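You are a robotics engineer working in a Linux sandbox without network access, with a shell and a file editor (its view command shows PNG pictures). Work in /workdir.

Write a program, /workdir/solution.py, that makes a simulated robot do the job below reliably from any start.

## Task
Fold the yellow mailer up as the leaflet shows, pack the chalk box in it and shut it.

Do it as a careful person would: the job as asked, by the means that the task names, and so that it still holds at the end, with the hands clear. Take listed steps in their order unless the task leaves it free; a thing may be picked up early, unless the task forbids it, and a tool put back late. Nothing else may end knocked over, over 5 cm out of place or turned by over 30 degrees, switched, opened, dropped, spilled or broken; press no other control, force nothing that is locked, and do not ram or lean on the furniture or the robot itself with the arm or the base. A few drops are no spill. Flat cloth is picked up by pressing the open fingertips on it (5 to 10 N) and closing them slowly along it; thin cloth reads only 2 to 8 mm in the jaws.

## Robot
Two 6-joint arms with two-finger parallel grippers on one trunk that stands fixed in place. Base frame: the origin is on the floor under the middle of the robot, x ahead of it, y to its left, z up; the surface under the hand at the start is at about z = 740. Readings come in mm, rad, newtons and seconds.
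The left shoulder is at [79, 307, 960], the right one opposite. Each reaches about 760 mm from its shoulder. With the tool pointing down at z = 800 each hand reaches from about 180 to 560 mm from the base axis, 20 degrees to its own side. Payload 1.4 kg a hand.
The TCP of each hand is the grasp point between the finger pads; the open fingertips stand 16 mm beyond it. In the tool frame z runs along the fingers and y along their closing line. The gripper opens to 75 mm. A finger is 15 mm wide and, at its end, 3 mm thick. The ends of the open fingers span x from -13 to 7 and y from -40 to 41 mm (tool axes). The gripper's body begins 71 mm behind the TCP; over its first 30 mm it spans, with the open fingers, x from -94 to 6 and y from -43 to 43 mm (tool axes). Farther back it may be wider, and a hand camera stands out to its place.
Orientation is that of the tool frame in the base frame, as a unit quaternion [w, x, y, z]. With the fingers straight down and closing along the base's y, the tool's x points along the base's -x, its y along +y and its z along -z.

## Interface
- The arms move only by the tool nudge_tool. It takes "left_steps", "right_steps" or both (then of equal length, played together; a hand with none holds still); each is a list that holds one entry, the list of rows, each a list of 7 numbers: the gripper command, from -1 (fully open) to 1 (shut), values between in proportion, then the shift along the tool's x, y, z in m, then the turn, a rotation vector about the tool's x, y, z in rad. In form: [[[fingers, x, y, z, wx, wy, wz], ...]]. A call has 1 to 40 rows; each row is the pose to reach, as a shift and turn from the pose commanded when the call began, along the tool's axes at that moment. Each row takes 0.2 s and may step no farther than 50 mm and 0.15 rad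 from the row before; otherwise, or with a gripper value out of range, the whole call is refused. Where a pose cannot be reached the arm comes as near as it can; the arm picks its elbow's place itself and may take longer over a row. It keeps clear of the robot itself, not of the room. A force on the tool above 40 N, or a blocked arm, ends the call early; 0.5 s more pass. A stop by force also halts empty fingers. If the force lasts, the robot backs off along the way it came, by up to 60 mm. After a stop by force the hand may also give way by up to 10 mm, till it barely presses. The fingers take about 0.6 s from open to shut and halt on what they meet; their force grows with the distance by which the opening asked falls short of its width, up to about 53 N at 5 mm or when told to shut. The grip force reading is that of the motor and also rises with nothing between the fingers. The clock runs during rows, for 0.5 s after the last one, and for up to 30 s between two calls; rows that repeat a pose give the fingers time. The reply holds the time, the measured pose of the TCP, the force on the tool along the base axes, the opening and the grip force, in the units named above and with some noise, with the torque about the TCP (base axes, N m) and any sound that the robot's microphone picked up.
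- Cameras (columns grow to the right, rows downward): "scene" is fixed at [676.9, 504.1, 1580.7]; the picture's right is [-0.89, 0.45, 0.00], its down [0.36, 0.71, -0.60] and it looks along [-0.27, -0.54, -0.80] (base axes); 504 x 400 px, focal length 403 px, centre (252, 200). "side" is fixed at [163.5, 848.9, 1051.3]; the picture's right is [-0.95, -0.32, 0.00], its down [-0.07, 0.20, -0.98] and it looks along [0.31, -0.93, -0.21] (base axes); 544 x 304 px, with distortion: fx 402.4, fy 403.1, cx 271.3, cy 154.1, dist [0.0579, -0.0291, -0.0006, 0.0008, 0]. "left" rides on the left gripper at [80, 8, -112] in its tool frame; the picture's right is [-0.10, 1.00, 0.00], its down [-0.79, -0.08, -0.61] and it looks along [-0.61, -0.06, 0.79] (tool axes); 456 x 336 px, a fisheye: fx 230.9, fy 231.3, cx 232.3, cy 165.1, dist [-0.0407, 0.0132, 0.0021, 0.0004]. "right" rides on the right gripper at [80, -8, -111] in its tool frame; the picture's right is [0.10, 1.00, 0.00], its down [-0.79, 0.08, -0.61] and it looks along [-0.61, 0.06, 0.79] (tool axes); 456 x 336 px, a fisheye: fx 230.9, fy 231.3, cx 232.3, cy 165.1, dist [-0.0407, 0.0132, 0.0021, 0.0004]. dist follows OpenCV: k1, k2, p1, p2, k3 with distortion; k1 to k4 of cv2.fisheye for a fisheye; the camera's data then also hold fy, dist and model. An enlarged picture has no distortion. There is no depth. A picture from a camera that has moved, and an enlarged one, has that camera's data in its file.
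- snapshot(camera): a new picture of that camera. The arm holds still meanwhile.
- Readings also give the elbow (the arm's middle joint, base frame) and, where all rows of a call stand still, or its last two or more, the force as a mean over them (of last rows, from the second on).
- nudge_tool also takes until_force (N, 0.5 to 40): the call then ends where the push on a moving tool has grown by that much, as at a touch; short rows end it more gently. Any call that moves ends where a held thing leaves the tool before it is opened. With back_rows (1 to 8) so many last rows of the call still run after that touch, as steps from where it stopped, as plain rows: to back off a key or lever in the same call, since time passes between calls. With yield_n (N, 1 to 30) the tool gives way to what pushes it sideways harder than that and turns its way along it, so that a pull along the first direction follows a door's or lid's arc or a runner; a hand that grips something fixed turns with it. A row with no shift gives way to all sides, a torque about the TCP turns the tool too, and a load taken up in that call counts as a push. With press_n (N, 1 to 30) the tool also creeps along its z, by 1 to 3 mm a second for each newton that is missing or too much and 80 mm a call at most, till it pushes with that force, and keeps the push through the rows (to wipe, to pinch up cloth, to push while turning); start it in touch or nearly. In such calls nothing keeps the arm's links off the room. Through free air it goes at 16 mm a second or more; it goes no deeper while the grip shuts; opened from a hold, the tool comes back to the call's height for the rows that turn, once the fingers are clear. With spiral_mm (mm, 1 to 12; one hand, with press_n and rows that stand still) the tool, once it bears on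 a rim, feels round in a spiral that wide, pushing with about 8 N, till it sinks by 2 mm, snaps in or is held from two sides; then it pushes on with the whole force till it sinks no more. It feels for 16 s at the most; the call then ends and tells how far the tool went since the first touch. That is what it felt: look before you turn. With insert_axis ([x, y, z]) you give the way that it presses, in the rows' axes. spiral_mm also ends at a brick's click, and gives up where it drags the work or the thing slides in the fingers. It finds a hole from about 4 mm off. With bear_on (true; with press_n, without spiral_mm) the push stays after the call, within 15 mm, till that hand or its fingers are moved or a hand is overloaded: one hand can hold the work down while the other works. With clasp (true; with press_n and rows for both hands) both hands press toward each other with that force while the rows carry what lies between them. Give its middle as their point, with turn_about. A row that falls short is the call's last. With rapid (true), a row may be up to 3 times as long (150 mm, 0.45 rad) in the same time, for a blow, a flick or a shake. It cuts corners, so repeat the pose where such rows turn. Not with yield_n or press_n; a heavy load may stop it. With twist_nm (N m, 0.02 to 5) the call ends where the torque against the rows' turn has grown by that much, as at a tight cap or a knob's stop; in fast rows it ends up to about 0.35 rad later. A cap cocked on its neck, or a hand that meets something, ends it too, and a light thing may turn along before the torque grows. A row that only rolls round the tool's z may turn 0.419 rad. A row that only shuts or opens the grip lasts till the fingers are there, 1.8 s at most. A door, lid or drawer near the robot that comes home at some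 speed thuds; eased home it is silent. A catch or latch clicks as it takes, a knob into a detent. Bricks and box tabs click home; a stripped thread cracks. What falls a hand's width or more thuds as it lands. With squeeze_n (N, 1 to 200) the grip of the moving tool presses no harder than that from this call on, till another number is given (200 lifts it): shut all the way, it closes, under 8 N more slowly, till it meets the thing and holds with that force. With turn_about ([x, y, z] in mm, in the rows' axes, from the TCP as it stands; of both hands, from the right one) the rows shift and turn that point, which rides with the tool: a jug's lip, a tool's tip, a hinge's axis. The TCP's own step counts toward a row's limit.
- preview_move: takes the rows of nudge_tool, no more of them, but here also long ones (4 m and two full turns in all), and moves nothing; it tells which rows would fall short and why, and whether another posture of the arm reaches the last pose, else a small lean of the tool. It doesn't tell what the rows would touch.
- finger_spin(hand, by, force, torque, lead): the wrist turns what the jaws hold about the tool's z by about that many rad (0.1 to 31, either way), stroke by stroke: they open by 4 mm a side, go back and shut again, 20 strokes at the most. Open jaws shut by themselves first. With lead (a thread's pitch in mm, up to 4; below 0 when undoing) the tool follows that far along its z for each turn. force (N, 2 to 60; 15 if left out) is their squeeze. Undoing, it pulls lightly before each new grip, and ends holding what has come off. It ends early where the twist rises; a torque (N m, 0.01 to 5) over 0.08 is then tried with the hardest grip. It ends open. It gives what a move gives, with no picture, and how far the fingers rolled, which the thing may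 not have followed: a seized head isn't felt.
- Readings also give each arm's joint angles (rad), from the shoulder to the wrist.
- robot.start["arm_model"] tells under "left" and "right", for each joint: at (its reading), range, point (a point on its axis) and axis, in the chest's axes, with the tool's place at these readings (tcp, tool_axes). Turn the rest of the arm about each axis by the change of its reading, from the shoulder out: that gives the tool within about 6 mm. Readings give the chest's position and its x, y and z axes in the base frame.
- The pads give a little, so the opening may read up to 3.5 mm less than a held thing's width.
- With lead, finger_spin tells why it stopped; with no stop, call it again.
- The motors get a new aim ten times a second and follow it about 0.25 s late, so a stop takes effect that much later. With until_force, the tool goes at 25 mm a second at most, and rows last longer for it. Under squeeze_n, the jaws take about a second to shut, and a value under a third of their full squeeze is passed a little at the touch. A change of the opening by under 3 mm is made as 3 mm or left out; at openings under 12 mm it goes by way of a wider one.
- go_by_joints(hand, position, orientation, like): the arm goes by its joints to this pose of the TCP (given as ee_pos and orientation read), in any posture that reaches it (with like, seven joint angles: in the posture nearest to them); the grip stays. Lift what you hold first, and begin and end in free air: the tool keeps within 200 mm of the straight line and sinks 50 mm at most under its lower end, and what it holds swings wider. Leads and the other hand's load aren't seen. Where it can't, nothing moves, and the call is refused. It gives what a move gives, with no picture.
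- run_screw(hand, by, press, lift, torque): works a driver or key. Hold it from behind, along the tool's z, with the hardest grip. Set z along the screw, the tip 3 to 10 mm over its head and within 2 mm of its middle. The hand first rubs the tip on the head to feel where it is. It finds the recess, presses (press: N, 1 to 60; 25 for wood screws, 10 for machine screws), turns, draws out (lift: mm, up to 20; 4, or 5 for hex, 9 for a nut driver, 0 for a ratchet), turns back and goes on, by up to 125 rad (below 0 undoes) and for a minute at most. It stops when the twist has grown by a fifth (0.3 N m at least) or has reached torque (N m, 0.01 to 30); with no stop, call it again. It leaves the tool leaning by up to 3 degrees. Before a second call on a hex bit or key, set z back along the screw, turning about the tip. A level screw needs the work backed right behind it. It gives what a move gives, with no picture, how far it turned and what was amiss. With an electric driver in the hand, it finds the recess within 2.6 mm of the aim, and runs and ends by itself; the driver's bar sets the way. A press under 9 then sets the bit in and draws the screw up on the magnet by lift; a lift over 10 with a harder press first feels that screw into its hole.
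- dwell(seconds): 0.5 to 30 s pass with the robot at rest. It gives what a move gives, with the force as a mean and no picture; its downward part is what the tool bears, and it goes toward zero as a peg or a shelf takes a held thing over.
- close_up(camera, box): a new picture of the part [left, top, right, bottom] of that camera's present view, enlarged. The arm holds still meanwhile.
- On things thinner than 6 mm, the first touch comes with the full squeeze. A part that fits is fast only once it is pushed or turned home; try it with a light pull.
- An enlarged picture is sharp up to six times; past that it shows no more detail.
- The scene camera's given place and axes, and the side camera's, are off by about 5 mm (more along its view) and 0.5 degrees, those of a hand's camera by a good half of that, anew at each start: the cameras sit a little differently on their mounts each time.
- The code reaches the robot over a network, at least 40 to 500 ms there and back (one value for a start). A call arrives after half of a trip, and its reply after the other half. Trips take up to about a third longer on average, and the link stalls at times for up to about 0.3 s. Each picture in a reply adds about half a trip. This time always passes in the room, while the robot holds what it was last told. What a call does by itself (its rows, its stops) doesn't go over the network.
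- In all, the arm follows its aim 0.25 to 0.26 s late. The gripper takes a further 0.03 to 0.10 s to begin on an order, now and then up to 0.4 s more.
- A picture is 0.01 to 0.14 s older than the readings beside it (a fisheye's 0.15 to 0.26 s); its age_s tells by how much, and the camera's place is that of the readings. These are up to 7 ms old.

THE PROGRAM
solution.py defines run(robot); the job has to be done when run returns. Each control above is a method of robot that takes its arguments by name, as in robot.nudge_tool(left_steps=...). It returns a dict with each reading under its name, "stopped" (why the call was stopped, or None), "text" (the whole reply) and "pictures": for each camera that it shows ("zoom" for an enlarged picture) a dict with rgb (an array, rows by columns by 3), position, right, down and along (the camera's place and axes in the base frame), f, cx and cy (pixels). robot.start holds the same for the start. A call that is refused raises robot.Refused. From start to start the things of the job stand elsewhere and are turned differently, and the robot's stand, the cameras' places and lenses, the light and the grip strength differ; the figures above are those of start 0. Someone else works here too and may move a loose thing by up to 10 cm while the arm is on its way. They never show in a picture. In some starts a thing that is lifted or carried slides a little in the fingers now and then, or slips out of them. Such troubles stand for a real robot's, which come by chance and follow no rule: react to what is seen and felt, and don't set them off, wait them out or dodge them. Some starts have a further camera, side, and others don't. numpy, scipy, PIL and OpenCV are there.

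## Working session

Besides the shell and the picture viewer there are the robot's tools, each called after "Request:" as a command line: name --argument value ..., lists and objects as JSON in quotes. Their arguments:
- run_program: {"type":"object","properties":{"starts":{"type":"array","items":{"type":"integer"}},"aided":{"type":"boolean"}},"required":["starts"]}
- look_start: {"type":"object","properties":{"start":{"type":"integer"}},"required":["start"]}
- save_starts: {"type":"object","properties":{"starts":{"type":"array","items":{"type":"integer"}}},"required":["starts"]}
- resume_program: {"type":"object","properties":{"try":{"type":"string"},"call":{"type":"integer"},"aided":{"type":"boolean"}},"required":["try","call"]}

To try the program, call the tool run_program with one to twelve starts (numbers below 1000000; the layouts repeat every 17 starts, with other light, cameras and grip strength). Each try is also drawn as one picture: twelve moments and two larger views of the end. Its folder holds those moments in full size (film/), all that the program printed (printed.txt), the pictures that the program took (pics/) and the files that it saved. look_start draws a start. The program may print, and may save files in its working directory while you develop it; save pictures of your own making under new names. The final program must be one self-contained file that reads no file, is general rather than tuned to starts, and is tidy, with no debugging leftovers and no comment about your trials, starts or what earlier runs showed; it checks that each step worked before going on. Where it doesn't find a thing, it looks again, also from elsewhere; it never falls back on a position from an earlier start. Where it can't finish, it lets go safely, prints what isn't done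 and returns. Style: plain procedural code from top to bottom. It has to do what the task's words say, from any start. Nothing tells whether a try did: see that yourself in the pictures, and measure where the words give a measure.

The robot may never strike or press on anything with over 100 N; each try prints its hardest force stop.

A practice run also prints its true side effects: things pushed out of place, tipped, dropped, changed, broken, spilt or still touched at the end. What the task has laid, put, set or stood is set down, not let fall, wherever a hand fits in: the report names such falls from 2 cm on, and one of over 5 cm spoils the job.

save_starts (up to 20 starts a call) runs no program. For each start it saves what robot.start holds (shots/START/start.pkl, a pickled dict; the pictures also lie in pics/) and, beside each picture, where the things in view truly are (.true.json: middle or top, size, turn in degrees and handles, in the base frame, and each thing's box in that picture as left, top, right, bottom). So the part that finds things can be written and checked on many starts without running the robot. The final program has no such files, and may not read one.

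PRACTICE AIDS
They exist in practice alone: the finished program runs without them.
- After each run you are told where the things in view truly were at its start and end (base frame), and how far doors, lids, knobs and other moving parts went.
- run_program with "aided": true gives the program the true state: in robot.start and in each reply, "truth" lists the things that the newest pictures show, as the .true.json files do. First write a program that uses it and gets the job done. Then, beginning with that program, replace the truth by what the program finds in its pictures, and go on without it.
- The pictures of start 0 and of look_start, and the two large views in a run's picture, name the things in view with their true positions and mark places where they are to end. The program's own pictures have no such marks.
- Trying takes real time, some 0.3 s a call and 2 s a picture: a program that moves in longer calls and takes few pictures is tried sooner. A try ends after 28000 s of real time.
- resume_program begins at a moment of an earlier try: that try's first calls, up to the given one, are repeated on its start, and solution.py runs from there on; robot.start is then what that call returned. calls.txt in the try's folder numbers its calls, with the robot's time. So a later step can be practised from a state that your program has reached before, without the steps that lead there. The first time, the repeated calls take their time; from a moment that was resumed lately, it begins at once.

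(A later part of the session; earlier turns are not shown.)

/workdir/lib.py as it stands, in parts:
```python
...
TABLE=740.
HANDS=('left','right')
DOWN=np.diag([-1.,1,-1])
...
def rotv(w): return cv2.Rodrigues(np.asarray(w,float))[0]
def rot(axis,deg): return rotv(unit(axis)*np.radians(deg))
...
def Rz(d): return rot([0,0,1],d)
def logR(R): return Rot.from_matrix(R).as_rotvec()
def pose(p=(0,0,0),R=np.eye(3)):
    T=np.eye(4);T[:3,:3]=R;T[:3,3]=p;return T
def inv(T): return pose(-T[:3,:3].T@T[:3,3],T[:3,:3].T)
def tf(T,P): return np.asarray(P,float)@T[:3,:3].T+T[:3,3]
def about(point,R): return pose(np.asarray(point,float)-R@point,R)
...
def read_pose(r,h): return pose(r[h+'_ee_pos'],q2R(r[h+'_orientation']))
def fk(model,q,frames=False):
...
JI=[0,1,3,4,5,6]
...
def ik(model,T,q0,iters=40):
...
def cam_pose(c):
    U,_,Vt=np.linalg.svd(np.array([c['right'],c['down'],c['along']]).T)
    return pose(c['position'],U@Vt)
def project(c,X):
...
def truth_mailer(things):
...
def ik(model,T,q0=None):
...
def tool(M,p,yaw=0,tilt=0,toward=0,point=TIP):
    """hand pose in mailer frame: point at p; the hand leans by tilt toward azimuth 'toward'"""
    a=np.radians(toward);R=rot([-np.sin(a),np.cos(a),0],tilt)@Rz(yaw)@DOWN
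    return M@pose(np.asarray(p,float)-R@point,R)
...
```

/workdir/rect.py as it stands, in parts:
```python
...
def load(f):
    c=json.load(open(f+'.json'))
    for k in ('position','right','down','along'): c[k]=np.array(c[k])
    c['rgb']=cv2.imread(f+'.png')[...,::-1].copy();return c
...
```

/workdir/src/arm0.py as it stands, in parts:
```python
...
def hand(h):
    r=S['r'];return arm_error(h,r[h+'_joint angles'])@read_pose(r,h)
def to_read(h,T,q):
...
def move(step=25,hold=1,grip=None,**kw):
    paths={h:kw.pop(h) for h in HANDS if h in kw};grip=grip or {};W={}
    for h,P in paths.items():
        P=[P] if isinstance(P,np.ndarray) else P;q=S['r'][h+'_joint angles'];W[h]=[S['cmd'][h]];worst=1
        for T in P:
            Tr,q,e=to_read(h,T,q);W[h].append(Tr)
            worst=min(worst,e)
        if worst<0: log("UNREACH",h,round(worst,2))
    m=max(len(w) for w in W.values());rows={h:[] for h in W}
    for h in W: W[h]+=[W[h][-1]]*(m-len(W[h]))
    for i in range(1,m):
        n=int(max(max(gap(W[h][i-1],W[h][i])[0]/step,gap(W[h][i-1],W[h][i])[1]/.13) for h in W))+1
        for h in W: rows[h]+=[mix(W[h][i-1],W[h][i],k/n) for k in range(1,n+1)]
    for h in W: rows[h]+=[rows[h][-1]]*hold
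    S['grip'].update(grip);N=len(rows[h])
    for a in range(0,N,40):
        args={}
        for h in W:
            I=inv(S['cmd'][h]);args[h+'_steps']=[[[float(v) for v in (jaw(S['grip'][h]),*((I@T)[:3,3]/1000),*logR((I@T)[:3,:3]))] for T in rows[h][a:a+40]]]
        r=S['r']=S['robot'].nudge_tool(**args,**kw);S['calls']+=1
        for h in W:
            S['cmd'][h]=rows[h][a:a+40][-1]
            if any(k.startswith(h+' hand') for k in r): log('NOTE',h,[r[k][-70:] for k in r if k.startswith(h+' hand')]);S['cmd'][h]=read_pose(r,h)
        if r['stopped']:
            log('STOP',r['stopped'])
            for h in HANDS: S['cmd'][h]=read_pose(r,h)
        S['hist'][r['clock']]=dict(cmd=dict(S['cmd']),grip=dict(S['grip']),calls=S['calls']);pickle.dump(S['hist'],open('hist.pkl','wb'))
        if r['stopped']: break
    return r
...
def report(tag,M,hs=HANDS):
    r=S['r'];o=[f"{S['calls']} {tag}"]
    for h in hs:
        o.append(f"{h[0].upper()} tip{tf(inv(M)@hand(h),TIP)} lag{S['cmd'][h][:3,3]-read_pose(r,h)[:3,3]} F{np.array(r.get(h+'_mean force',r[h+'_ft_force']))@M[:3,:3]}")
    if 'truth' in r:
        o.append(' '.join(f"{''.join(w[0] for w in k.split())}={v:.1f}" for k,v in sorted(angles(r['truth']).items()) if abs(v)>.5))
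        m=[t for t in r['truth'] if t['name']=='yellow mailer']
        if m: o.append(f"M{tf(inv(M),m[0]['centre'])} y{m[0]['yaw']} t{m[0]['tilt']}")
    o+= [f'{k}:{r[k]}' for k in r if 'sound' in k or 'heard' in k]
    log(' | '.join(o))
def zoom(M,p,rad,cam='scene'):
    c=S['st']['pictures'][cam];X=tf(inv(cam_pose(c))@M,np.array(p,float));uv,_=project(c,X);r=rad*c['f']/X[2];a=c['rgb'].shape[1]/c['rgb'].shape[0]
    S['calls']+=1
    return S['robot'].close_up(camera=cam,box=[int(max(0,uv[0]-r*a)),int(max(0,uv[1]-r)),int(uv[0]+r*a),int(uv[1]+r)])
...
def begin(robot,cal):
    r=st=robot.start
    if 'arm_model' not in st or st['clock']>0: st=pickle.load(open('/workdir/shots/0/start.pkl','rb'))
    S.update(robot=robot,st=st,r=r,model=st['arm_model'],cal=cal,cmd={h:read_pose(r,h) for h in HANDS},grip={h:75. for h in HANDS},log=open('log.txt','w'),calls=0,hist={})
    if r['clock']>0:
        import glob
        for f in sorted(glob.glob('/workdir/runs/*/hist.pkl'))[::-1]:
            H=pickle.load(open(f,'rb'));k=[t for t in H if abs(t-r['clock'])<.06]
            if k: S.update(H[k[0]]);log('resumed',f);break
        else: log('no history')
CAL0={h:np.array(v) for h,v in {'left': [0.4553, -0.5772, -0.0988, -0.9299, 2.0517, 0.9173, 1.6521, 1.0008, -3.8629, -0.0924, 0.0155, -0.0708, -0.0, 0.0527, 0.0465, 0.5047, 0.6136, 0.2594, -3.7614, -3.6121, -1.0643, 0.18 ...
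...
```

View /tmp/m.png

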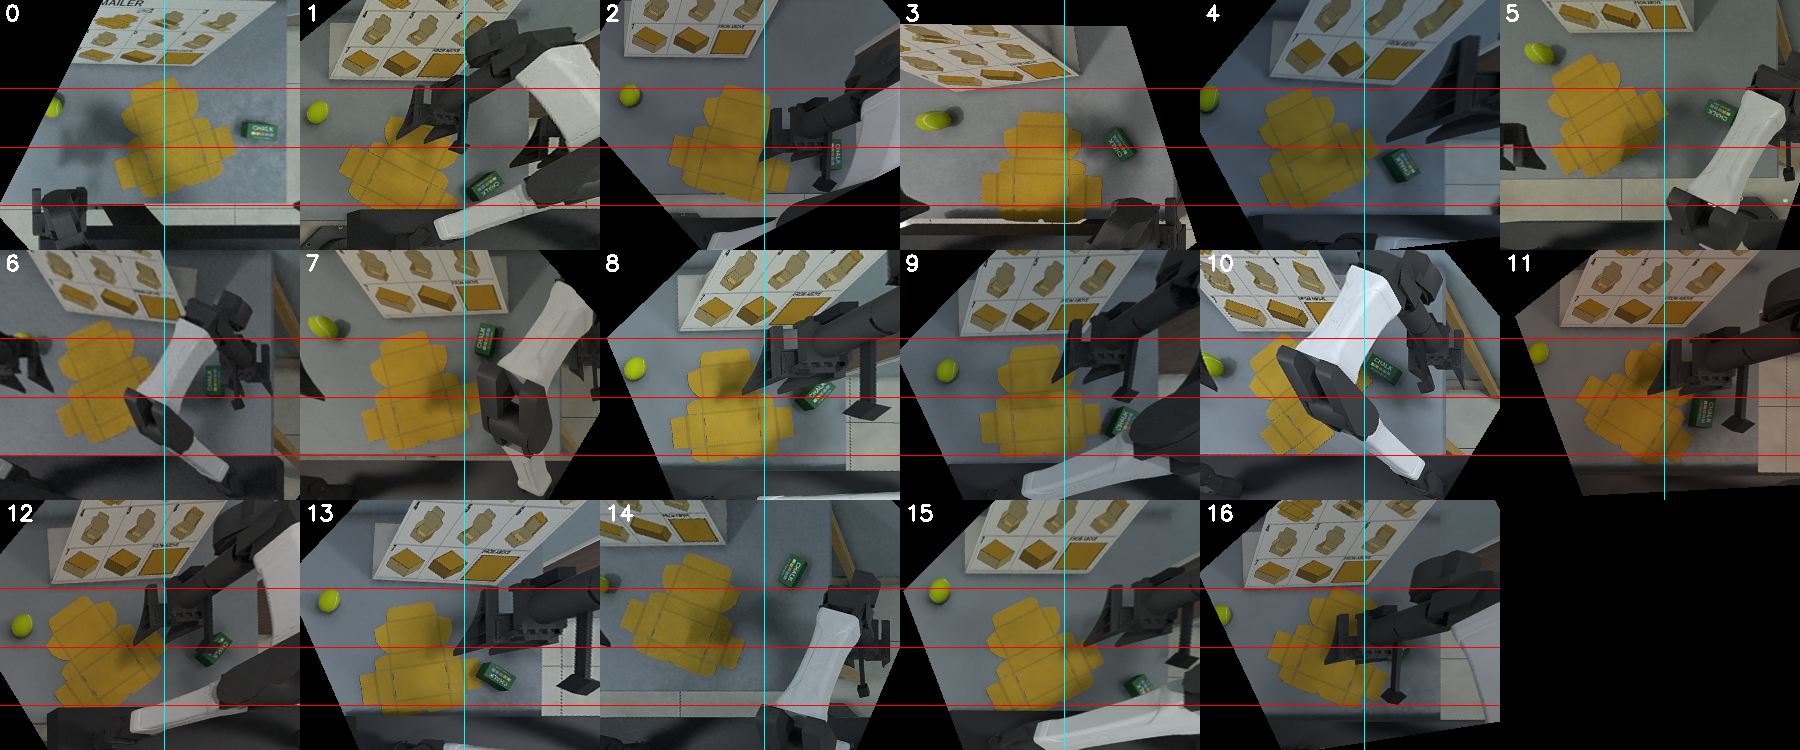

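```bash
cd /workdir
cat > t2.py <<'E'
from lib import *
st=pickle.load(open('shots/0/start.pkl','rb'));m=st['arm_model']
def rng(h,f,vals):
    ok=[a for a in vals if ik(m[h],f(a))[1]>0.03]
    return (ok[0],ok[-1]) if ok else None
for c in ((300,25),(350,25),(410,25)):
  for az in (30,45,60,75,90):
    M=pose([*c,740],Rz(az));o=[]
    for v in (-50,50):
        o.append(rng('left',lambda a:tool(M,[-56-26*np.cos(np.radians(a)),v,.8+26*np.sin(np.radians(a))],yaw=-90,tilt=a-90,toward=0),range(10,175,5)))
    o.append('R');o.append(rng('right',lambda a:tool(M,[-56-26*np.cos(np.radians(a)),0,.8+26*np.sin(np.radians(a))],yaw=-90,tilt=a-90,toward=0),range(10,175,5)))
    o.append('flap');o.append(rng('left',lambda a:tool(M,[262,0,3],yaw=-90,tilt=a,toward=0,point=np.array([0,37,16])),range(-60,80,5)))
    o.append('wall');o.append(rng('left',lambda a:tool(M,[40,0,35],yaw=-90,tilt=a,toward=0),range(-60,80,5)))
    o.append('hold');o.append(rng('right',lambda a:tool(M,[3,0,-50],yaw=-90,tilt=a,toward=0),range(-70,80,5)))
    print(c,az,*o)
E
python3 t2.py
```

```text
(300, 25) 30 (35, 140) (20, 155) R (35, 120) flap (-60, 10) wall (-60, 45) hold (-55, 30)
(300, 25) 45 (55, 160) (35, 165) R (40, 120) flap (-60, 25) wall (-60, 60) hold (-55, 25)
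(300, 25) 60 (65, 170) (50, 170) R (35, 120) flap (-60, 45) wall (-55, 75) hold (-55, 25)
(300, 25) 75 (75, 170) (60, 170) R (25, 120) flap (-60, 65) wall (-45, 75) hold (-65, 25)
(300, 25) 90 (75, 170) (65, 160) R (10, 120) flap (-60, 75) wall (-35, 75) hold (-70, 25)
(350, 25) 30 (30, 125) (15, 145) R (35, 115) flap (-60, -5) wall (-60, 30) hold (-60, 20)
(350, 25) 45 (60, 140) (35, 160) R (35, 115) flap (-60, 10) wall (-60, 50) hold (-60, 20)
(350, 25) 60 (75, 165) (50, 170) R (30, 115) flap (-60, 35) wall (-50, 70) hold (-65, 15)
(350, 25) 75 (85, 170) (65, 170) R (15, 115) flap (-60, 55) wall (-40, 75) hold (-70, 15)
(350, 25) 90 (85, 170) (70, 170) R (10, 115) flap (-60, 75) wall (-30, 75) hold (-70, 20)
(410, 25) 30 (30, 100) (15, 130) R (30, 110) flap (-60, -30) wall (-60, 10) hold (-65, 10)
(410, 25) 45 None (35, 150) R (30, 105) flap (-60, -15) wall (-60, 25) hold (-65, 10)
(410, 25) 60 (115, 125) (55, 165) R (25, 105) flap (-60, 10) wall (-45, 55) hold (-70, 5)
(410, 25) 75 (105, 170) (70, 170) R (10, 105) flap (-60, 45) wall (-30, 75) hold (-70, 5)
(410, 25) 90 (100, 170) (80, 170) R (10, 105) flap (-60, 70) wall (-20, 75) hold (-70, 5)
```

```bash
cd /workdir
cat > src/arm1.py <<'E'
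def grav(model,q):
    T,ax,pt=fk(model,q,True)
    coms=[(pt[1]+pt[2])/2,(pt[2]+pt[3])/2,(pt[3]+pt[4])/2,(pt[4]+pt[5])/2,tf(T,[-40,0,-85])];m=[1.47,.98,.47,.4,.65]
    tau=np.zeros(6)
    for k,(c,mm) in enumerate(zip(coms,m)):
        d=c-pt[:k+2];tau[:k+2]+=-9.81*mm/1000*(ax[:k+2,0]*d[:,1]-ax[:k+2,1]*d[:,0])
    return tau
S={}
def arm_error(h,q,x=None):
    x=S['cal'][h] if x is None else x;model=S['model'][h]
    q2=np.array(q,float);q2[JI]+=np.radians(x[:6]+x[12:18]*grav(model,q))
    B=about([60,300 if h=='left' else -300,920],rotv(np.radians(x[21:24])))@pose(x[18:21])
    return B@fk(model,q2)@inv(fk(model,q))
def hand(h):
    r=S['r'];return arm_error(h,r[h+'_joint angles'])@read_pose(r,h)
def to_read(h,T):
    Tr=T
    for _ in range(2):
        q,e=ik(S['model'][h],Tr);Tr=inv(arm_error(h,q))@T
    return Tr,e
def mix(A,B,t):
    return pose(A[:3,3]+t*(B[:3,3]-A[:3,3]),A[:3,:3]@rotv(t*logR(A[:3,:3].T@B[:3,:3])))
def gap(A,B): return np.linalg.norm(A[:3,3]-B[:3,3]),np.linalg.norm(logR(A[:3,:3].T@B[:3,:3]))
def log(*a): print(*a,file=S['log'],flush=True)
def keep(r):
    if 'truth' in r: S['true'].update(angles(r['truth']));S['things']=r['truth']
    S['hist'][r['clock']]=pickle.dumps({k:S[k] for k in ('cmd','grip','M','ang','true','r0')});pickle.dump(S['hist'],open('hist.pkl','wb'))
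def move(step=30,turn=.13,hold=1,grip=None,**kw):
    W={};G={};grip=grip or {}
    for h in HANDS:
        if h not in kw and h not in grip: continue
        P=kw.pop(h,None);g=grip.get(h,S['grip'][h]);worst=1;W[h]=[S['cmd'][h]]
        if P is None: W[h].append(S['cmd'][h])
        else:
            for T in ([P] if isinstance(P,np.ndarray) else P):
                Tr,e=to_read(h,T);W[h].append(Tr);worst=min(worst,e)
        if worst<0: log('UNREACH',h,round(worst,2))
        G[h]=[S['grip'][h],*g] if np.ndim(g) else [g]*len(W[h])
    m=max(len(w) for w in W.values());rows={h:[] for h in W}
    for h in W: G[h]+=[G[h][-1]]*(m-len(W[h]));W[h]+=[W[h][-1]]*(m-len(W[h]))
    for i in range(1,m):
        n=int(max(max(gap(W[h][i-1],W[h][i])[0]/step,gap(W[h][i-1],W[h][i])[1]/turn) for h in W))+1
        for h in W: rows[h]+=[(mix(W[h][i-1],W[h][i],k/n),G[h][i-1]+(G[h][i]-G[h][i-1])*k/n) for k in range(1,n+1)]
    for h in W: rows[h]+=[rows[h][-1]]*hold
    for a in range(0,len(rows[h]),40):
        args={}
        for h in W:
            I=inv(S['cmd'][h]);args[h+'_steps']=[[[float(v) for v in (np.clip(1-g/37.5,-1,1),*((I@T)[:3,3]/1000),*logR((I@T)[:3,:3]))] for T,g in rows[h][a:a+40]]]
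        r=S['r']=S['robot'].nudge_tool(**args,**kw)
        for h in W:
            S['cmd'][h],S['grip'][h]=rows[h][a:a+40][-1]
            if any(k.startswith(h+' hand') for k in r): log('NOTE',h,[r[k][-80:] for k in r if k.startswith(h+' hand')]);S['cmd'][h]=read_pose(r,h)
        if r['stopped']:
            log('STOP',r['stopped'])
            for h in HANDS: S['cmd'][h]=read_pose(r,h)
        for k in r:
            if 'sound' in k or 'heard' in k or 'micro' in k: log('SOUND',k,r[k])
        S['r0']={k:v for k,v in r.items() if k not in('pictures','text')};keep(r)
        if r['stopped']: break
    return r
def wait(s):
    S['r']=S['robot'].dwell(seconds=float(s));keep(S['r'])
TIP=np.array([0,0,16.])
def tool(M,p,yaw=0,tilt=0,toward=0,point=TIP):
    a=np.radians(toward);R=rot([-np.sin(a),np.cos(a),0],tilt)@Rz(yaw)@DOWN
    return M@pose(np.asarray(p,float)-R@point,R)
def finger(y): return np.array([0,y,16.])
def angles(things):
    return {t['name'][14:]:t['now'] for t in things if 'now' in t and t['name'].startswith('yellow')}
def rep(tag,*hs,M=None,only=None):
    r=S['r'];M=S['M'] if M is None else M;o=[f"{r['clock']} {tag}"]
    for h in hs:
        H=inv(M)@hand(h);o.append(f"{h[0].upper()}{tf(H,TIP)} lag{(S['cmd'][h][:3,3]-read_pose(r,h)[:3,3])@M[:3,:3]} op{r[h+'_opening']:.0f} g{r[h+'_grip_force']:.0f}")
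    t={k:v for k,v in S['true'].items() if abs(v-S['shown'].get(k,0))>1};S['shown'].update(t)
    o.append(' '.join(f"{''.join(w[0] for w in k.split()) if k!='tuck flap' else 'flap'}={v:.0f}" for k,v in sorted(t.items())))
    if any(t['name']=='yellow mailer' for t in S['things']):
        m=[t for t in S['things'] if t['name']=='yellow mailer'][0];D=inv(S['M'])@truth_mailer(S['things']);a=np.degrees(np.arctan2(D[1,0],D[0,0]))
        if np.hypot(*D[:2,3])>2 or abs(a)>1 or m['tilt']>1: o.append(f"M{D[:2,3]} {a:.0f} t{m['tilt']}")
    log(' | '.join(o))
def zoom(p,rad,cam='scene'):
    c=S['st']['pictures'][cam];X=tf(inv(cam_pose(c))@S['M'],np.array(p,float));uv,_=project(c,X);r=rad*c['f']/X[2];h,w=c['rgb'].shape[:2];a=w/h
    keep(S['robot'].close_up(camera=cam,box=[int(max(0,uv[0]-r*a)),int(max(0,uv[1]-r)),int(min(w,uv[0]+r*a)),int(min(h,uv[1]+r))]))
def snap(cam): keep(S['robot'].snapshot(camera=cam))
def look():
    snap('scene');S['M']=truth_mailer(S['things']);S['ang']=dict(S['true']);return S['M']
def begin(robot,cal):
    r=st=robot.start
    if st['clock']>0: st=pickle.load(open('/workdir/shots/0/start.pkl','rb'))
    S.update(robot=robot,st=st,r=r,model=st['arm_model'],cal=cal,log=open('log.txt','w'),hist={},true={},shown={},things=r.get('truth',[]),r0=None)
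    if r['clock']>0:
        import glob
        for f in sorted(glob.glob('/workdir/runs/*/hist.pkl'))[::-1]:
            H=pickle.load(open(f,'rb'));k=[t for t in H if abs(t-r['clock'])<.06]
            if k: S.update(pickle.loads(H[k[0]]));S['r']=S['r0'];S['shown']=dict(S['true']);log('resumed',f);break
        else: raise RuntimeError('no history')
    else: S.update(cmd={h:read_pose(r,h) for h in HANDS},grip={h:75. for h in HANDS},M=truth_mailer(r['truth']),ang={})
def settle(h,T,pt=TIP,w=(1,1,1),tol=.8,n=2):
    off=np.zeros(3)
    for _ in range(n):
        e=(tf(T,pt)-tf(hand(h),pt))*w
        if np.linalg.norm(e)<tol: break
        off+=e;move(**{h:pose(off)@T})
    return pose(off)
def cosd(a): return np.cos(np.radians(a))
def sind(a): return np.sin(np.radians(a))
def steps(a,b,d): return np.linspace(a,b,max(1,int(np.ceil(abs(b-a)/d)))+1)[1:]
HOME={'left':pose([300,330,980],DOWN),'right':pose([300,-330,980],DOWN)}
def rise(h,z=130,**kw):
    T=hand(h);move(**{h:pose([0,0,max(0,TABLE+z-tf(T,TIP)[2])])@T},hold=0,**kw)
def park(h): move(**{h:HOME[h]},step=45,hold=0)
E
grep CAL0= src/arm0.py >> src/arm1.py
cat > src/st1.py <<'E'
def slide_blank(goal):
    M=S['M'];L=lambda M,z:tool(M,[0,0,z],yaw=-90)
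    move(left=[L(M,100),L(M,10)],grip=dict(left=72),hold=0);move(left=L(M,-22),step=10);rep('press','left')
    move(left=[L(mix(M,goal,t),-22) for t in np.linspace(0,1,9)[1:]],step=12,turn=.08);rep('slid','left',M=goal)
    move(left=pose([0,0,12])@hand('left'));rise('left')
def nip(h,E,reach,name,roll=32,yaw=-90):
    """E: frame on the hinge, x pointing inward; reach: distance of the free edge"""
    op=72;d=op-reach-5
    L=lambda z,t=0,w=op/2:tool(E,[d,0,z],yaw,t,0,finger(w if yaw<0 else -w))
    move(**{h:[L(90),L(12+52*sind(S['ang'].get(name,0)))]},grip={h:op},squeeze_n=200);o=settle(h,L(12),finger(op/2 if yaw<0 else -op/2),(1,1,0))
    move(**{h:o@L(-58)},step=10)
    move(grip={h:0},squeeze_n=13);rep('shut',h,M=E);w=S['r'][h+'_opening']/2
    for a,b in ((0,roll/2),(roll/2,roll)):
        move(**{h:[o@L(-58+t/4,t,w) for t in steps(a,b,2.5)]},hold=0);rep('roll',h,M=E)
    wait(3);w=S['r'][h+'_opening']/2;H=hand(h)
    move(**{h:pose([0,0,3])@H@pose([0,(-1 if yaw<0 else 1)*(36-w),0])},grip={h:72},squeeze_n=200,step=8,hold=2)
    move(**{h:pose([0,0,70])@hand(h)},hold=0);rep('let go',h,M=E)
def on_wall(E,a,r,hand_at=None,dz=0,v=0):
    return tool(E,[-r*cosd(a),v,.8+dz+r*sind(a)],-90,(a if hand_at is None else hand_at)-90,0)
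def pinch_fold(h,E,a,at,goal,seconds,v=0):
    op=26 if at-a>12 else 40;r=max(22,(op/2*cosd(at)+2)/sind(a));r=min(r,36)
    move(**{h:[on_wall(E,a,70,at,60,v),on_wall(E,a,66,at,0,v)]},grip={h:op},squeeze_n=200)
    move(**{h:on_wall(E,a,r,at,0,v)},step=8);rep('around',h,M=E)
    move(grip={h:0},hold=2);rep('pinch',h,M=E)
    if S['r'][h+'_opening']<.6: log('missed');return
    move(**{h:[on_wall(E,b,r,None,-7,v) for b in steps(at,goal,7)]});rep('folded',h,M=E)
    wait(seconds);back=.62*(goal-11)
    move(**{h:[on_wall(E,b,r,None,-3,v) for b in steps(goal,max(back,at),7)]},hold=0)
    move(**{h:on_wall(E,back,r+4,max(back,at),0,v)},grip={h:36},hold=2)
    move(**{h:[on_wall(E,back,70,max(back,at),0,v),on_wall(E,back,70,max(back,at),60,v)]},hold=0);rep('free',h,M=E)
def front_wall():
    for _ in range(3):
        nip('left',S['M']@pose([-56,40,0]),51.2*cosd(S['ang'].get('front wall',0)),'front wall',36);look()
        if S['ang']['front wall']>14: break
    park('left');look()
    pinch_fold('right',S['M']@pose([-56,35,0]),S['ang']['front wall'],35,108,10);park('right');look()
    pinch_fold('left',S['M']@pose([-56,45,0]),S['ang']['front wall'],75,147,20);look()
E
cat > src/e3.py <<'E'
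def run(robot):
    begin(robot,CAL0);park('right');look()
    slide_blank(pose([345,25,740],Rz(90)));look();log('M',S['M'][:2,3],np.degrees(np.arctan2(S['M'][1,0],S['M'][0,0])))
    front_wall()
E
cat > mk.sh <<'E'
cd /workdir; cat src/base0.py src/model0.py src/arm1.py src/st*.py > lib.py; cat lib.py src/e3.py > solution.py; cat src/coll.py >> lib.py; python3 -c "import ast;ast.parse(open('solution.py').read())"; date
E
cat > lg.sh <<'E'
cd /workdir; d=$(ls -d runs/*|tail -1); echo $d; cut -c1-190 $d/log.txt; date
E
sh mk.sh
```

```text
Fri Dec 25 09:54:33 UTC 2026
```

Request:
run_program --starts '[0]' --aided true

```text
start 0: the program crashed; ended at 1 s after 2 calls; force stops 0; side effects: none; picture: runs/022_start0/film.png
truly, at the start (base frame, mm): yellow mailer middle [360.0, -37.0, 741.0], turned -73.0 degrees; chalk box middle [449.0, -312.0, 752.0], turned -96.0 degrees; yellow mailer inside top [363.0, -36.0, 742.0], turned -73.0 degrees; yellow mailer right front ear middle [318.0, -173.0, 741.0], turned to -0.0 degrees (shut 90.0, open 0.0); bed knob middle [284.0, 565.0, 753.0], turned 90.0 degrees; yellow mailer right inner wall middle [413.0, -207.0, 741.0], turned to 0.0 degrees (shut 90.0, open 0.0); yellow mailer right wall top middle [404.0, -180.0, 741.0], turned to 0.0 degrees (shut 90.0, open 0.0); yellow mailer right outer wall middle [396.0, -153.0, 741.0], turned to 0.0 degrees (shut 90.0, open 0.0); bed knob middle [324.0, 615.0, 753.0], turned 90.0 degrees; yellow mailer front wall middle [282.0, -61.0, 741.0], turned to 0.0 degrees (shut 90.0, open 0.0); tennis ball middle [537.0, 387.0, 773.0], turned 82.0 degrees; yellow mailer right back ear middle [471.0, -125.0, 741.0], turned to 0.0 degrees (shut 90.0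, open 0.0); crown board middle [474.0, 575.0, 744.0], turned -89.0 degrees; shelf divider middle [314.0, 690.0, 767.0], turned -85.0 degrees; yellow mailer back wall middle [438.0, -12.0, 741.0], turned to -0.0 degrees (shut 90.0, open 0.0); yellow mailer left inner wall middle [307.0, 133.0, 741.0], turned to 0.0 degrees (shut 90.0, open 0.0)
truly, at the end (base frame, mm): yellow mailer middle [360.0, -37.0, 741.0], turned -73.0 degrees; chalk box middle [449.0, -312.0, 752.0], turned -96.0 degrees; yellow mailer inside top [363.0, -36.0, 742.0], turned -73.0 degrees; bed knob middle [284.0, 565.0, 753.0], turned 90.0 degrees; bed knob middle [324.0, 615.0, 753.0], turned 90.0 degrees; yellow mailer right front ear middle [318.0, -173.0, 741.0], turned to -0.0 degrees (shut 90.0, open 0.0); yellow mailer right inner wall middle [413.0, -207.0, 741.0], turned to 0.0 degrees (shut 90.0, open 0.0); tennis ball middle [537.0, 387.0, 773.0], turned 82.0 degrees; yellow mailer right wall top middle [404.0, -180.0, 741.0], turned to 0.0 degrees (shut 90.0, open 0.0); yellow mailer right outer wall middle [396.0, -153.0, 741.0], turned to 0.0 degrees (shut 90.0, open 0.0); crown board middle [474.0, 575.0, 744.0], turned -89.0 degrees; shelf divider middle [314.0, 690.0, 767.0], turned -85.0 degrees; yellow mailer left inner wall middle [307.0, 133.0, 741.0], turned to 0.0 degrees (shut 90.0, open 0.0); yellow mailer right back ear middle [471.0, -125.0, 741.0], turned to 0.0 degrees (shut 90.0, open 0.0); yellow mailer front wall middle [282.0, -61.0, 741.0], turned to 0.0 degrees (shut 90.0, open 0.0); yellow mailer left wall top middle [315.0, 107.0, 741.0], turned to 0.0 degrees (shut 90.0, open 0.0)
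truly, parts that move: yellow mailer right front ear turns from 90 (shut) to 0 (open) degrees: -0 at the start, -0 to -0 on the way, -0 at the end; yellow mailer right inner wall turns from 90 (shut) to 0 (open) degrees: 0 at the start, 0 to 0 on the way, 0 at the end; yellow mailer right wall top turns from 90 (shut) to 0 (open) degrees: 0 at the start, 0 to 0 on the way, 0 at the end; yellow mailer right outer wall turns from 90 (shut) to 0 (open) degrees: 0 at the start, 0 to 0 on the way, 0 at the end; yellow mailer front wall turns from 90 (shut) to 0 (open) degrees: 0 at the start, 0 to 0 on the way, 0 at the end; yellow mailer right back ear turns from 90 (shut) to 0 (open) degrees: 0 at the start, 0 to 0 on the way, 0 at the end; yellow mailer back wall turns from 90 (shut) to 0 (open) degrees: -0 at the start, -0 to -0 on the way, -0 at the end; yellow mailer left inner wall turns from 90 (shut) to 0 (open) degrees: 0 at the start, 0 to 0 on the way, 0 at the end
Traceback (most recent call last):
  File "solution.py", line 293, in run
    begin(robot,CAL0);park('right');look()
                                    ~~~~^^
  File "solution.py", line 228, in look
    snap('scene');S['M']=truth_mailer(S['things']);S['ang']=dict(S['true']);return S['M']
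    ~~~~^^^^^^^^^
  File "solution.py", line 226, in snap
    def snap(cam): keep(S['robot'].snapshot(camera=cam))
                   ~~~~^^^^^^^^^^^^^^^^^^^^^^^^^^^^^^^^^
  File "solution.py", line 170, in keep
    S['hist'][r['clock']]=pickle.dumps({k:S[k] for k in ('cmd','grip','M','ang','true','r0')});pickle.dump(S['hist'],open('hist.pkl','wb'))
              ~^^^^^^^^^
KeyError: 'clock'
```

```bash
sh /workdir/lg.sh
```

```text
runs/022_start0
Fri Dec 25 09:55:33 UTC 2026
```

```bash
cd /workdir; cat mk.sh lg.sh; wc -l src/*; cat src/base0.py
```

```text
cd /workdir; cat src/base0.py src/model0.py src/arm1.py src/st*.py > lib.py; cat lib.py src/e3.py > solution.py; cat src/coll.py >> lib.py; python3 -c "import ast;ast.parse(open('solution.py').read())"; date
cd /workdir; d=$(ls -d runs/*|tail -1); echo $d; cut -c1-190 $d/log.txt; date
   99 src/arm0.py
  111 src/arm1.py
   96 src/base0.py
   25 src/coll.py
   25 src/e1.py
   27 src/e2.py
    4 src/e3.py
   47 src/model0.py
   37 src/st1.py
  471 total
import numpy as np, cv2, pickle, time
from scipy.spatial.transform import Rotation as Rot
from scipy.optimize import least_squares
np.set_printoptions(precision=1,suppress=True,linewidth=200)
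TABLE=740.
HANDS=('left','right')
DOWN=np.diag([-1.,1,-1])
def unit(v):
    v=np.asarray(v,float);return v/np.linalg.norm(v)
def rotv(w): return cv2.Rodrigues(np.asarray(w,float))[0]
def rot(axis,deg): return rotv(unit(axis)*np.radians(deg))
def Rx(d): return rot([1,0,0],d)
def Ry(d): return rot([0,1,0],d)
def Rz(d): return rot([0,0,1],d)
def logR(R): return Rot.from_matrix(R).as_rotvec()
def pose(p=(0,0,0),R=np.eye(3)):
    T=np.eye(4);T[:3,:3]=R;T[:3,3]=p;return T
def inv(T): return pose(-T[:3,:3].T@T[:3,3],T[:3,:3].T)
def tf(T,P): return np.asarray(P,float)@T[:3,:3].T+T[:3,3]
def about(point,R): return pose(np.asarray(point,float)-R@point,R)
def q2R(q): return Rot.from_quat([q[1],q[2],q[3],q[0]]).as_matrix()
def read_pose(r,h): return pose(r[h+'_ee_pos'],q2R(r[h+'_orientation']))
def fk(model,q,frames=False):
    T=np.eye(4);ax=[];pt=[]
    for i in (0,1,3,4,5,6):
        a=unit(model['axis'][i]);p=np.array(model['point'][i])+[0,0,960]
        ax.append(T[:3,:3]@a);pt.append(tf(T,p))
        T=T@about(p,rotv(a*(q[i]-model['at'][i])))
    U,_,Vt=np.linalg.svd(np.array(model['tool_axes']).T)
    T=T@pose(np.array(model['tcp'])+[0,0,960],U@Vt)
    return (T,np.array(ax),np.array(pt)) if frames else T
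JI=[0,1,3,4,5,6]
def jac(model,q):
    T,ax,pt=fk(model,q,True)
    return T,np.vstack([np.cross(ax,T[:3,3]-pt).T,ax.T])
def ik(model,T,q0,iters=40):
    q=np.array(q0,float);rg=np.array(model['range']);W=np.array([1,1,1,200,200,200.])
    for _ in range(iters):
        F,J=jac(model,q)
        e=np.r_[T[:3,3]-F[:3,3],logR(T[:3,:3]@F[:3,:3].T)]*W
        if np.linalg.norm(e)<.05: break
        J=J*W[:,None];d=np.linalg.solve(J.T@J+25*np.eye(6),J.T@e)
        q[JI]+=d*min(1,.4/np.abs(d).max());q=np.clip(q,rg[:,0],rg[:,1])
    return q,np.linalg.norm(e)
def cam_pose(c):
    U,_,Vt=np.linalg.svd(np.array([c['right'],c['down'],c['along']]).T)
    return pose(c['position'],U@Vt)
def project(c,X):
    x,y,z=X[...,0],X[...,1],X[...,2]
    f=c['f'];fy=c.get('fy',f);m=c.get('model')
    if m=='fisheye':
        r=np.hypot(x,y)+1e-9;th=np.arctan2(r,z);k=c['dist'];t2=th*th
        td=th*(1+t2*(k[0]+t2*(k[1]+t2*(k[2]+t2*k[3]))))
        a,b,ok=td*x/r,td*y/r,th<1.05
    else:
        ok=z>1;z=np.maximum(z,1);a=x/z;b=y/z
        if m=='radial':
            k=c['dist'];r2=a*a+b*b;g=1+k[0]*r2+k[1]*r2**2+k[4]*r2**3;ok=ok&(r2<1)
            a,b=a*g+2*k[2]*a*b+k[3]*(r2+2*a*a),b*g+k[2]*(r2+2*b*b)+2*k[3]*a*b
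    uv=np.stack([c['cx']+f*a-.5,c['cy']+fy*b-.5],-1);h,w=c['rgb'].shape[:2]
    return uv,ok&(uv[...,0]>1)&(uv[...,0]<w-2)&(uv[...,1]>1)&(uv[...,1]<h-2)
def truth_mailer(things):
    LOC={'back wall':([82,0],[56,0]),'front wall':([-81.7,0],[-56,0]),'lid':([162.8,0],[107.9,0]),'tuck flap':([240.8,0],[217.8,0])}
    for n,s in (('left',1),('right',-1)):
        LOC.update({n+' back ear':([80.4,117.7*s],[82.5,93.35*s]),n+' front ear':([-80.4,117.8*s],[-82.5,93.35*s]),n+' inner wall':([0,178.1*s],[0,152.6*s]),n+' outer wall':([0,121.9*s],[0,95.7*s]),n+' wall top':([0,150.3*s],[0,147.8*s]),n+' lid wing':([164.9,106.8*s],[162,87.5*s])})
    T={t['name']:t for t in things};m=T['yellow mailer'];A=[[0,0]];B=[m['centre'][:2]]
    flat=all(abs(t.get('now',0))<2 for n,t in T.items() if n.startswith('yellow'))
    for n,(c,p) in LOC.items():
        t=T.get('yellow mailer '+n)
        if t and flat: A+=[c,p];B+=[t['centre'][:2],t['pivot'][:2]]
        elif t and ('outer' in n or n in('back wall','front wall')): A+=[p];B+=[t['pivot'][:2]]
    A=np.array(A,float);B=np.array(B,float)
    if len(A)<3: return pose([*m['centre'][:2],TABLE],Rz(m['yaw']+90))
    a=A-A.mean(0);b=B-B.mean(0);th=np.degrees(np.arctan2((a[:,0]*b[:,1]-a[:,1]*b[:,0]).sum(),(a*b).sum()))
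    R=Rz(th);return pose([*(B.mean(0)-R[:2,:2]@A.mean(0)),TABLE],R)
def swing(axis,a,b):
    a=a-axis*(a@axis);b=b-axis*(b@axis)
    return np.arctan2(axis@np.cross(a,b),a@b)
def ik(model,T,q0=None):
    if 'home' not in model:
        T0,ax,pt=fk(model,model['at'],True);model['home']=(inv(T0),ax,pt,pt[5]+ax[5]*((pt[4]-pt[5])@ax[5]))
    I0,ax,pt,W0=model['home'];n=ax[1];G=T@I0
    t1=swing(ax[0],np.cross(n,[0,0,1]),tf(G,W0)-pt[0])
    G=about(pt[0],rotv(-t1*ax[0]))@G;z=G[:3,:3]@ax[5]
    level=np.cross(n,ax[4]);level*=np.sign(level@ax[5])
    t5=swing(ax[4],ax[5],n*(z@n)+level*np.sqrt(max(0,1-(z@n)**2)))
    pitch=swing(n,level,z)
    t6=logR((rotv(n*pitch)@rotv(ax[4]*t5)).T@G[:3,:3])@ax[5]
    flat=lambda v:v-n*(v@n)
    reach=flat(tf(G,W0)-rotv(n*pitch)@(W0-pt[3])-pt[1]);a=flat(pt[2]-pt[1]);b=flat(pt[3]-pt[2])
    c=(reach@reach-a@a-b@b)/(2*np.linalg.norm(a)*np.linalg.norm(b));bend=swing(n,a,b)
    t3=np.sign(bend)*np.arccos(np.clip(c,-1,1))-bend
    t2=swing(n,a+rotv(n*t3)@b,reach)
    q=np.array(model['at'],float);q[JI]+=[t1,t2,t3,pitch-t2-t3,t5,t6];q[6]=(q[6]+np.pi)%(2*np.pi)-np.pi
    rg=np.array(model['range'])[JI];spare=np.minimum(q[JI]-rg[:,0],rg[:,1]-q[JI]).min()
    return q,(-1-abs(c) if abs(c)>1 else spare)
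```

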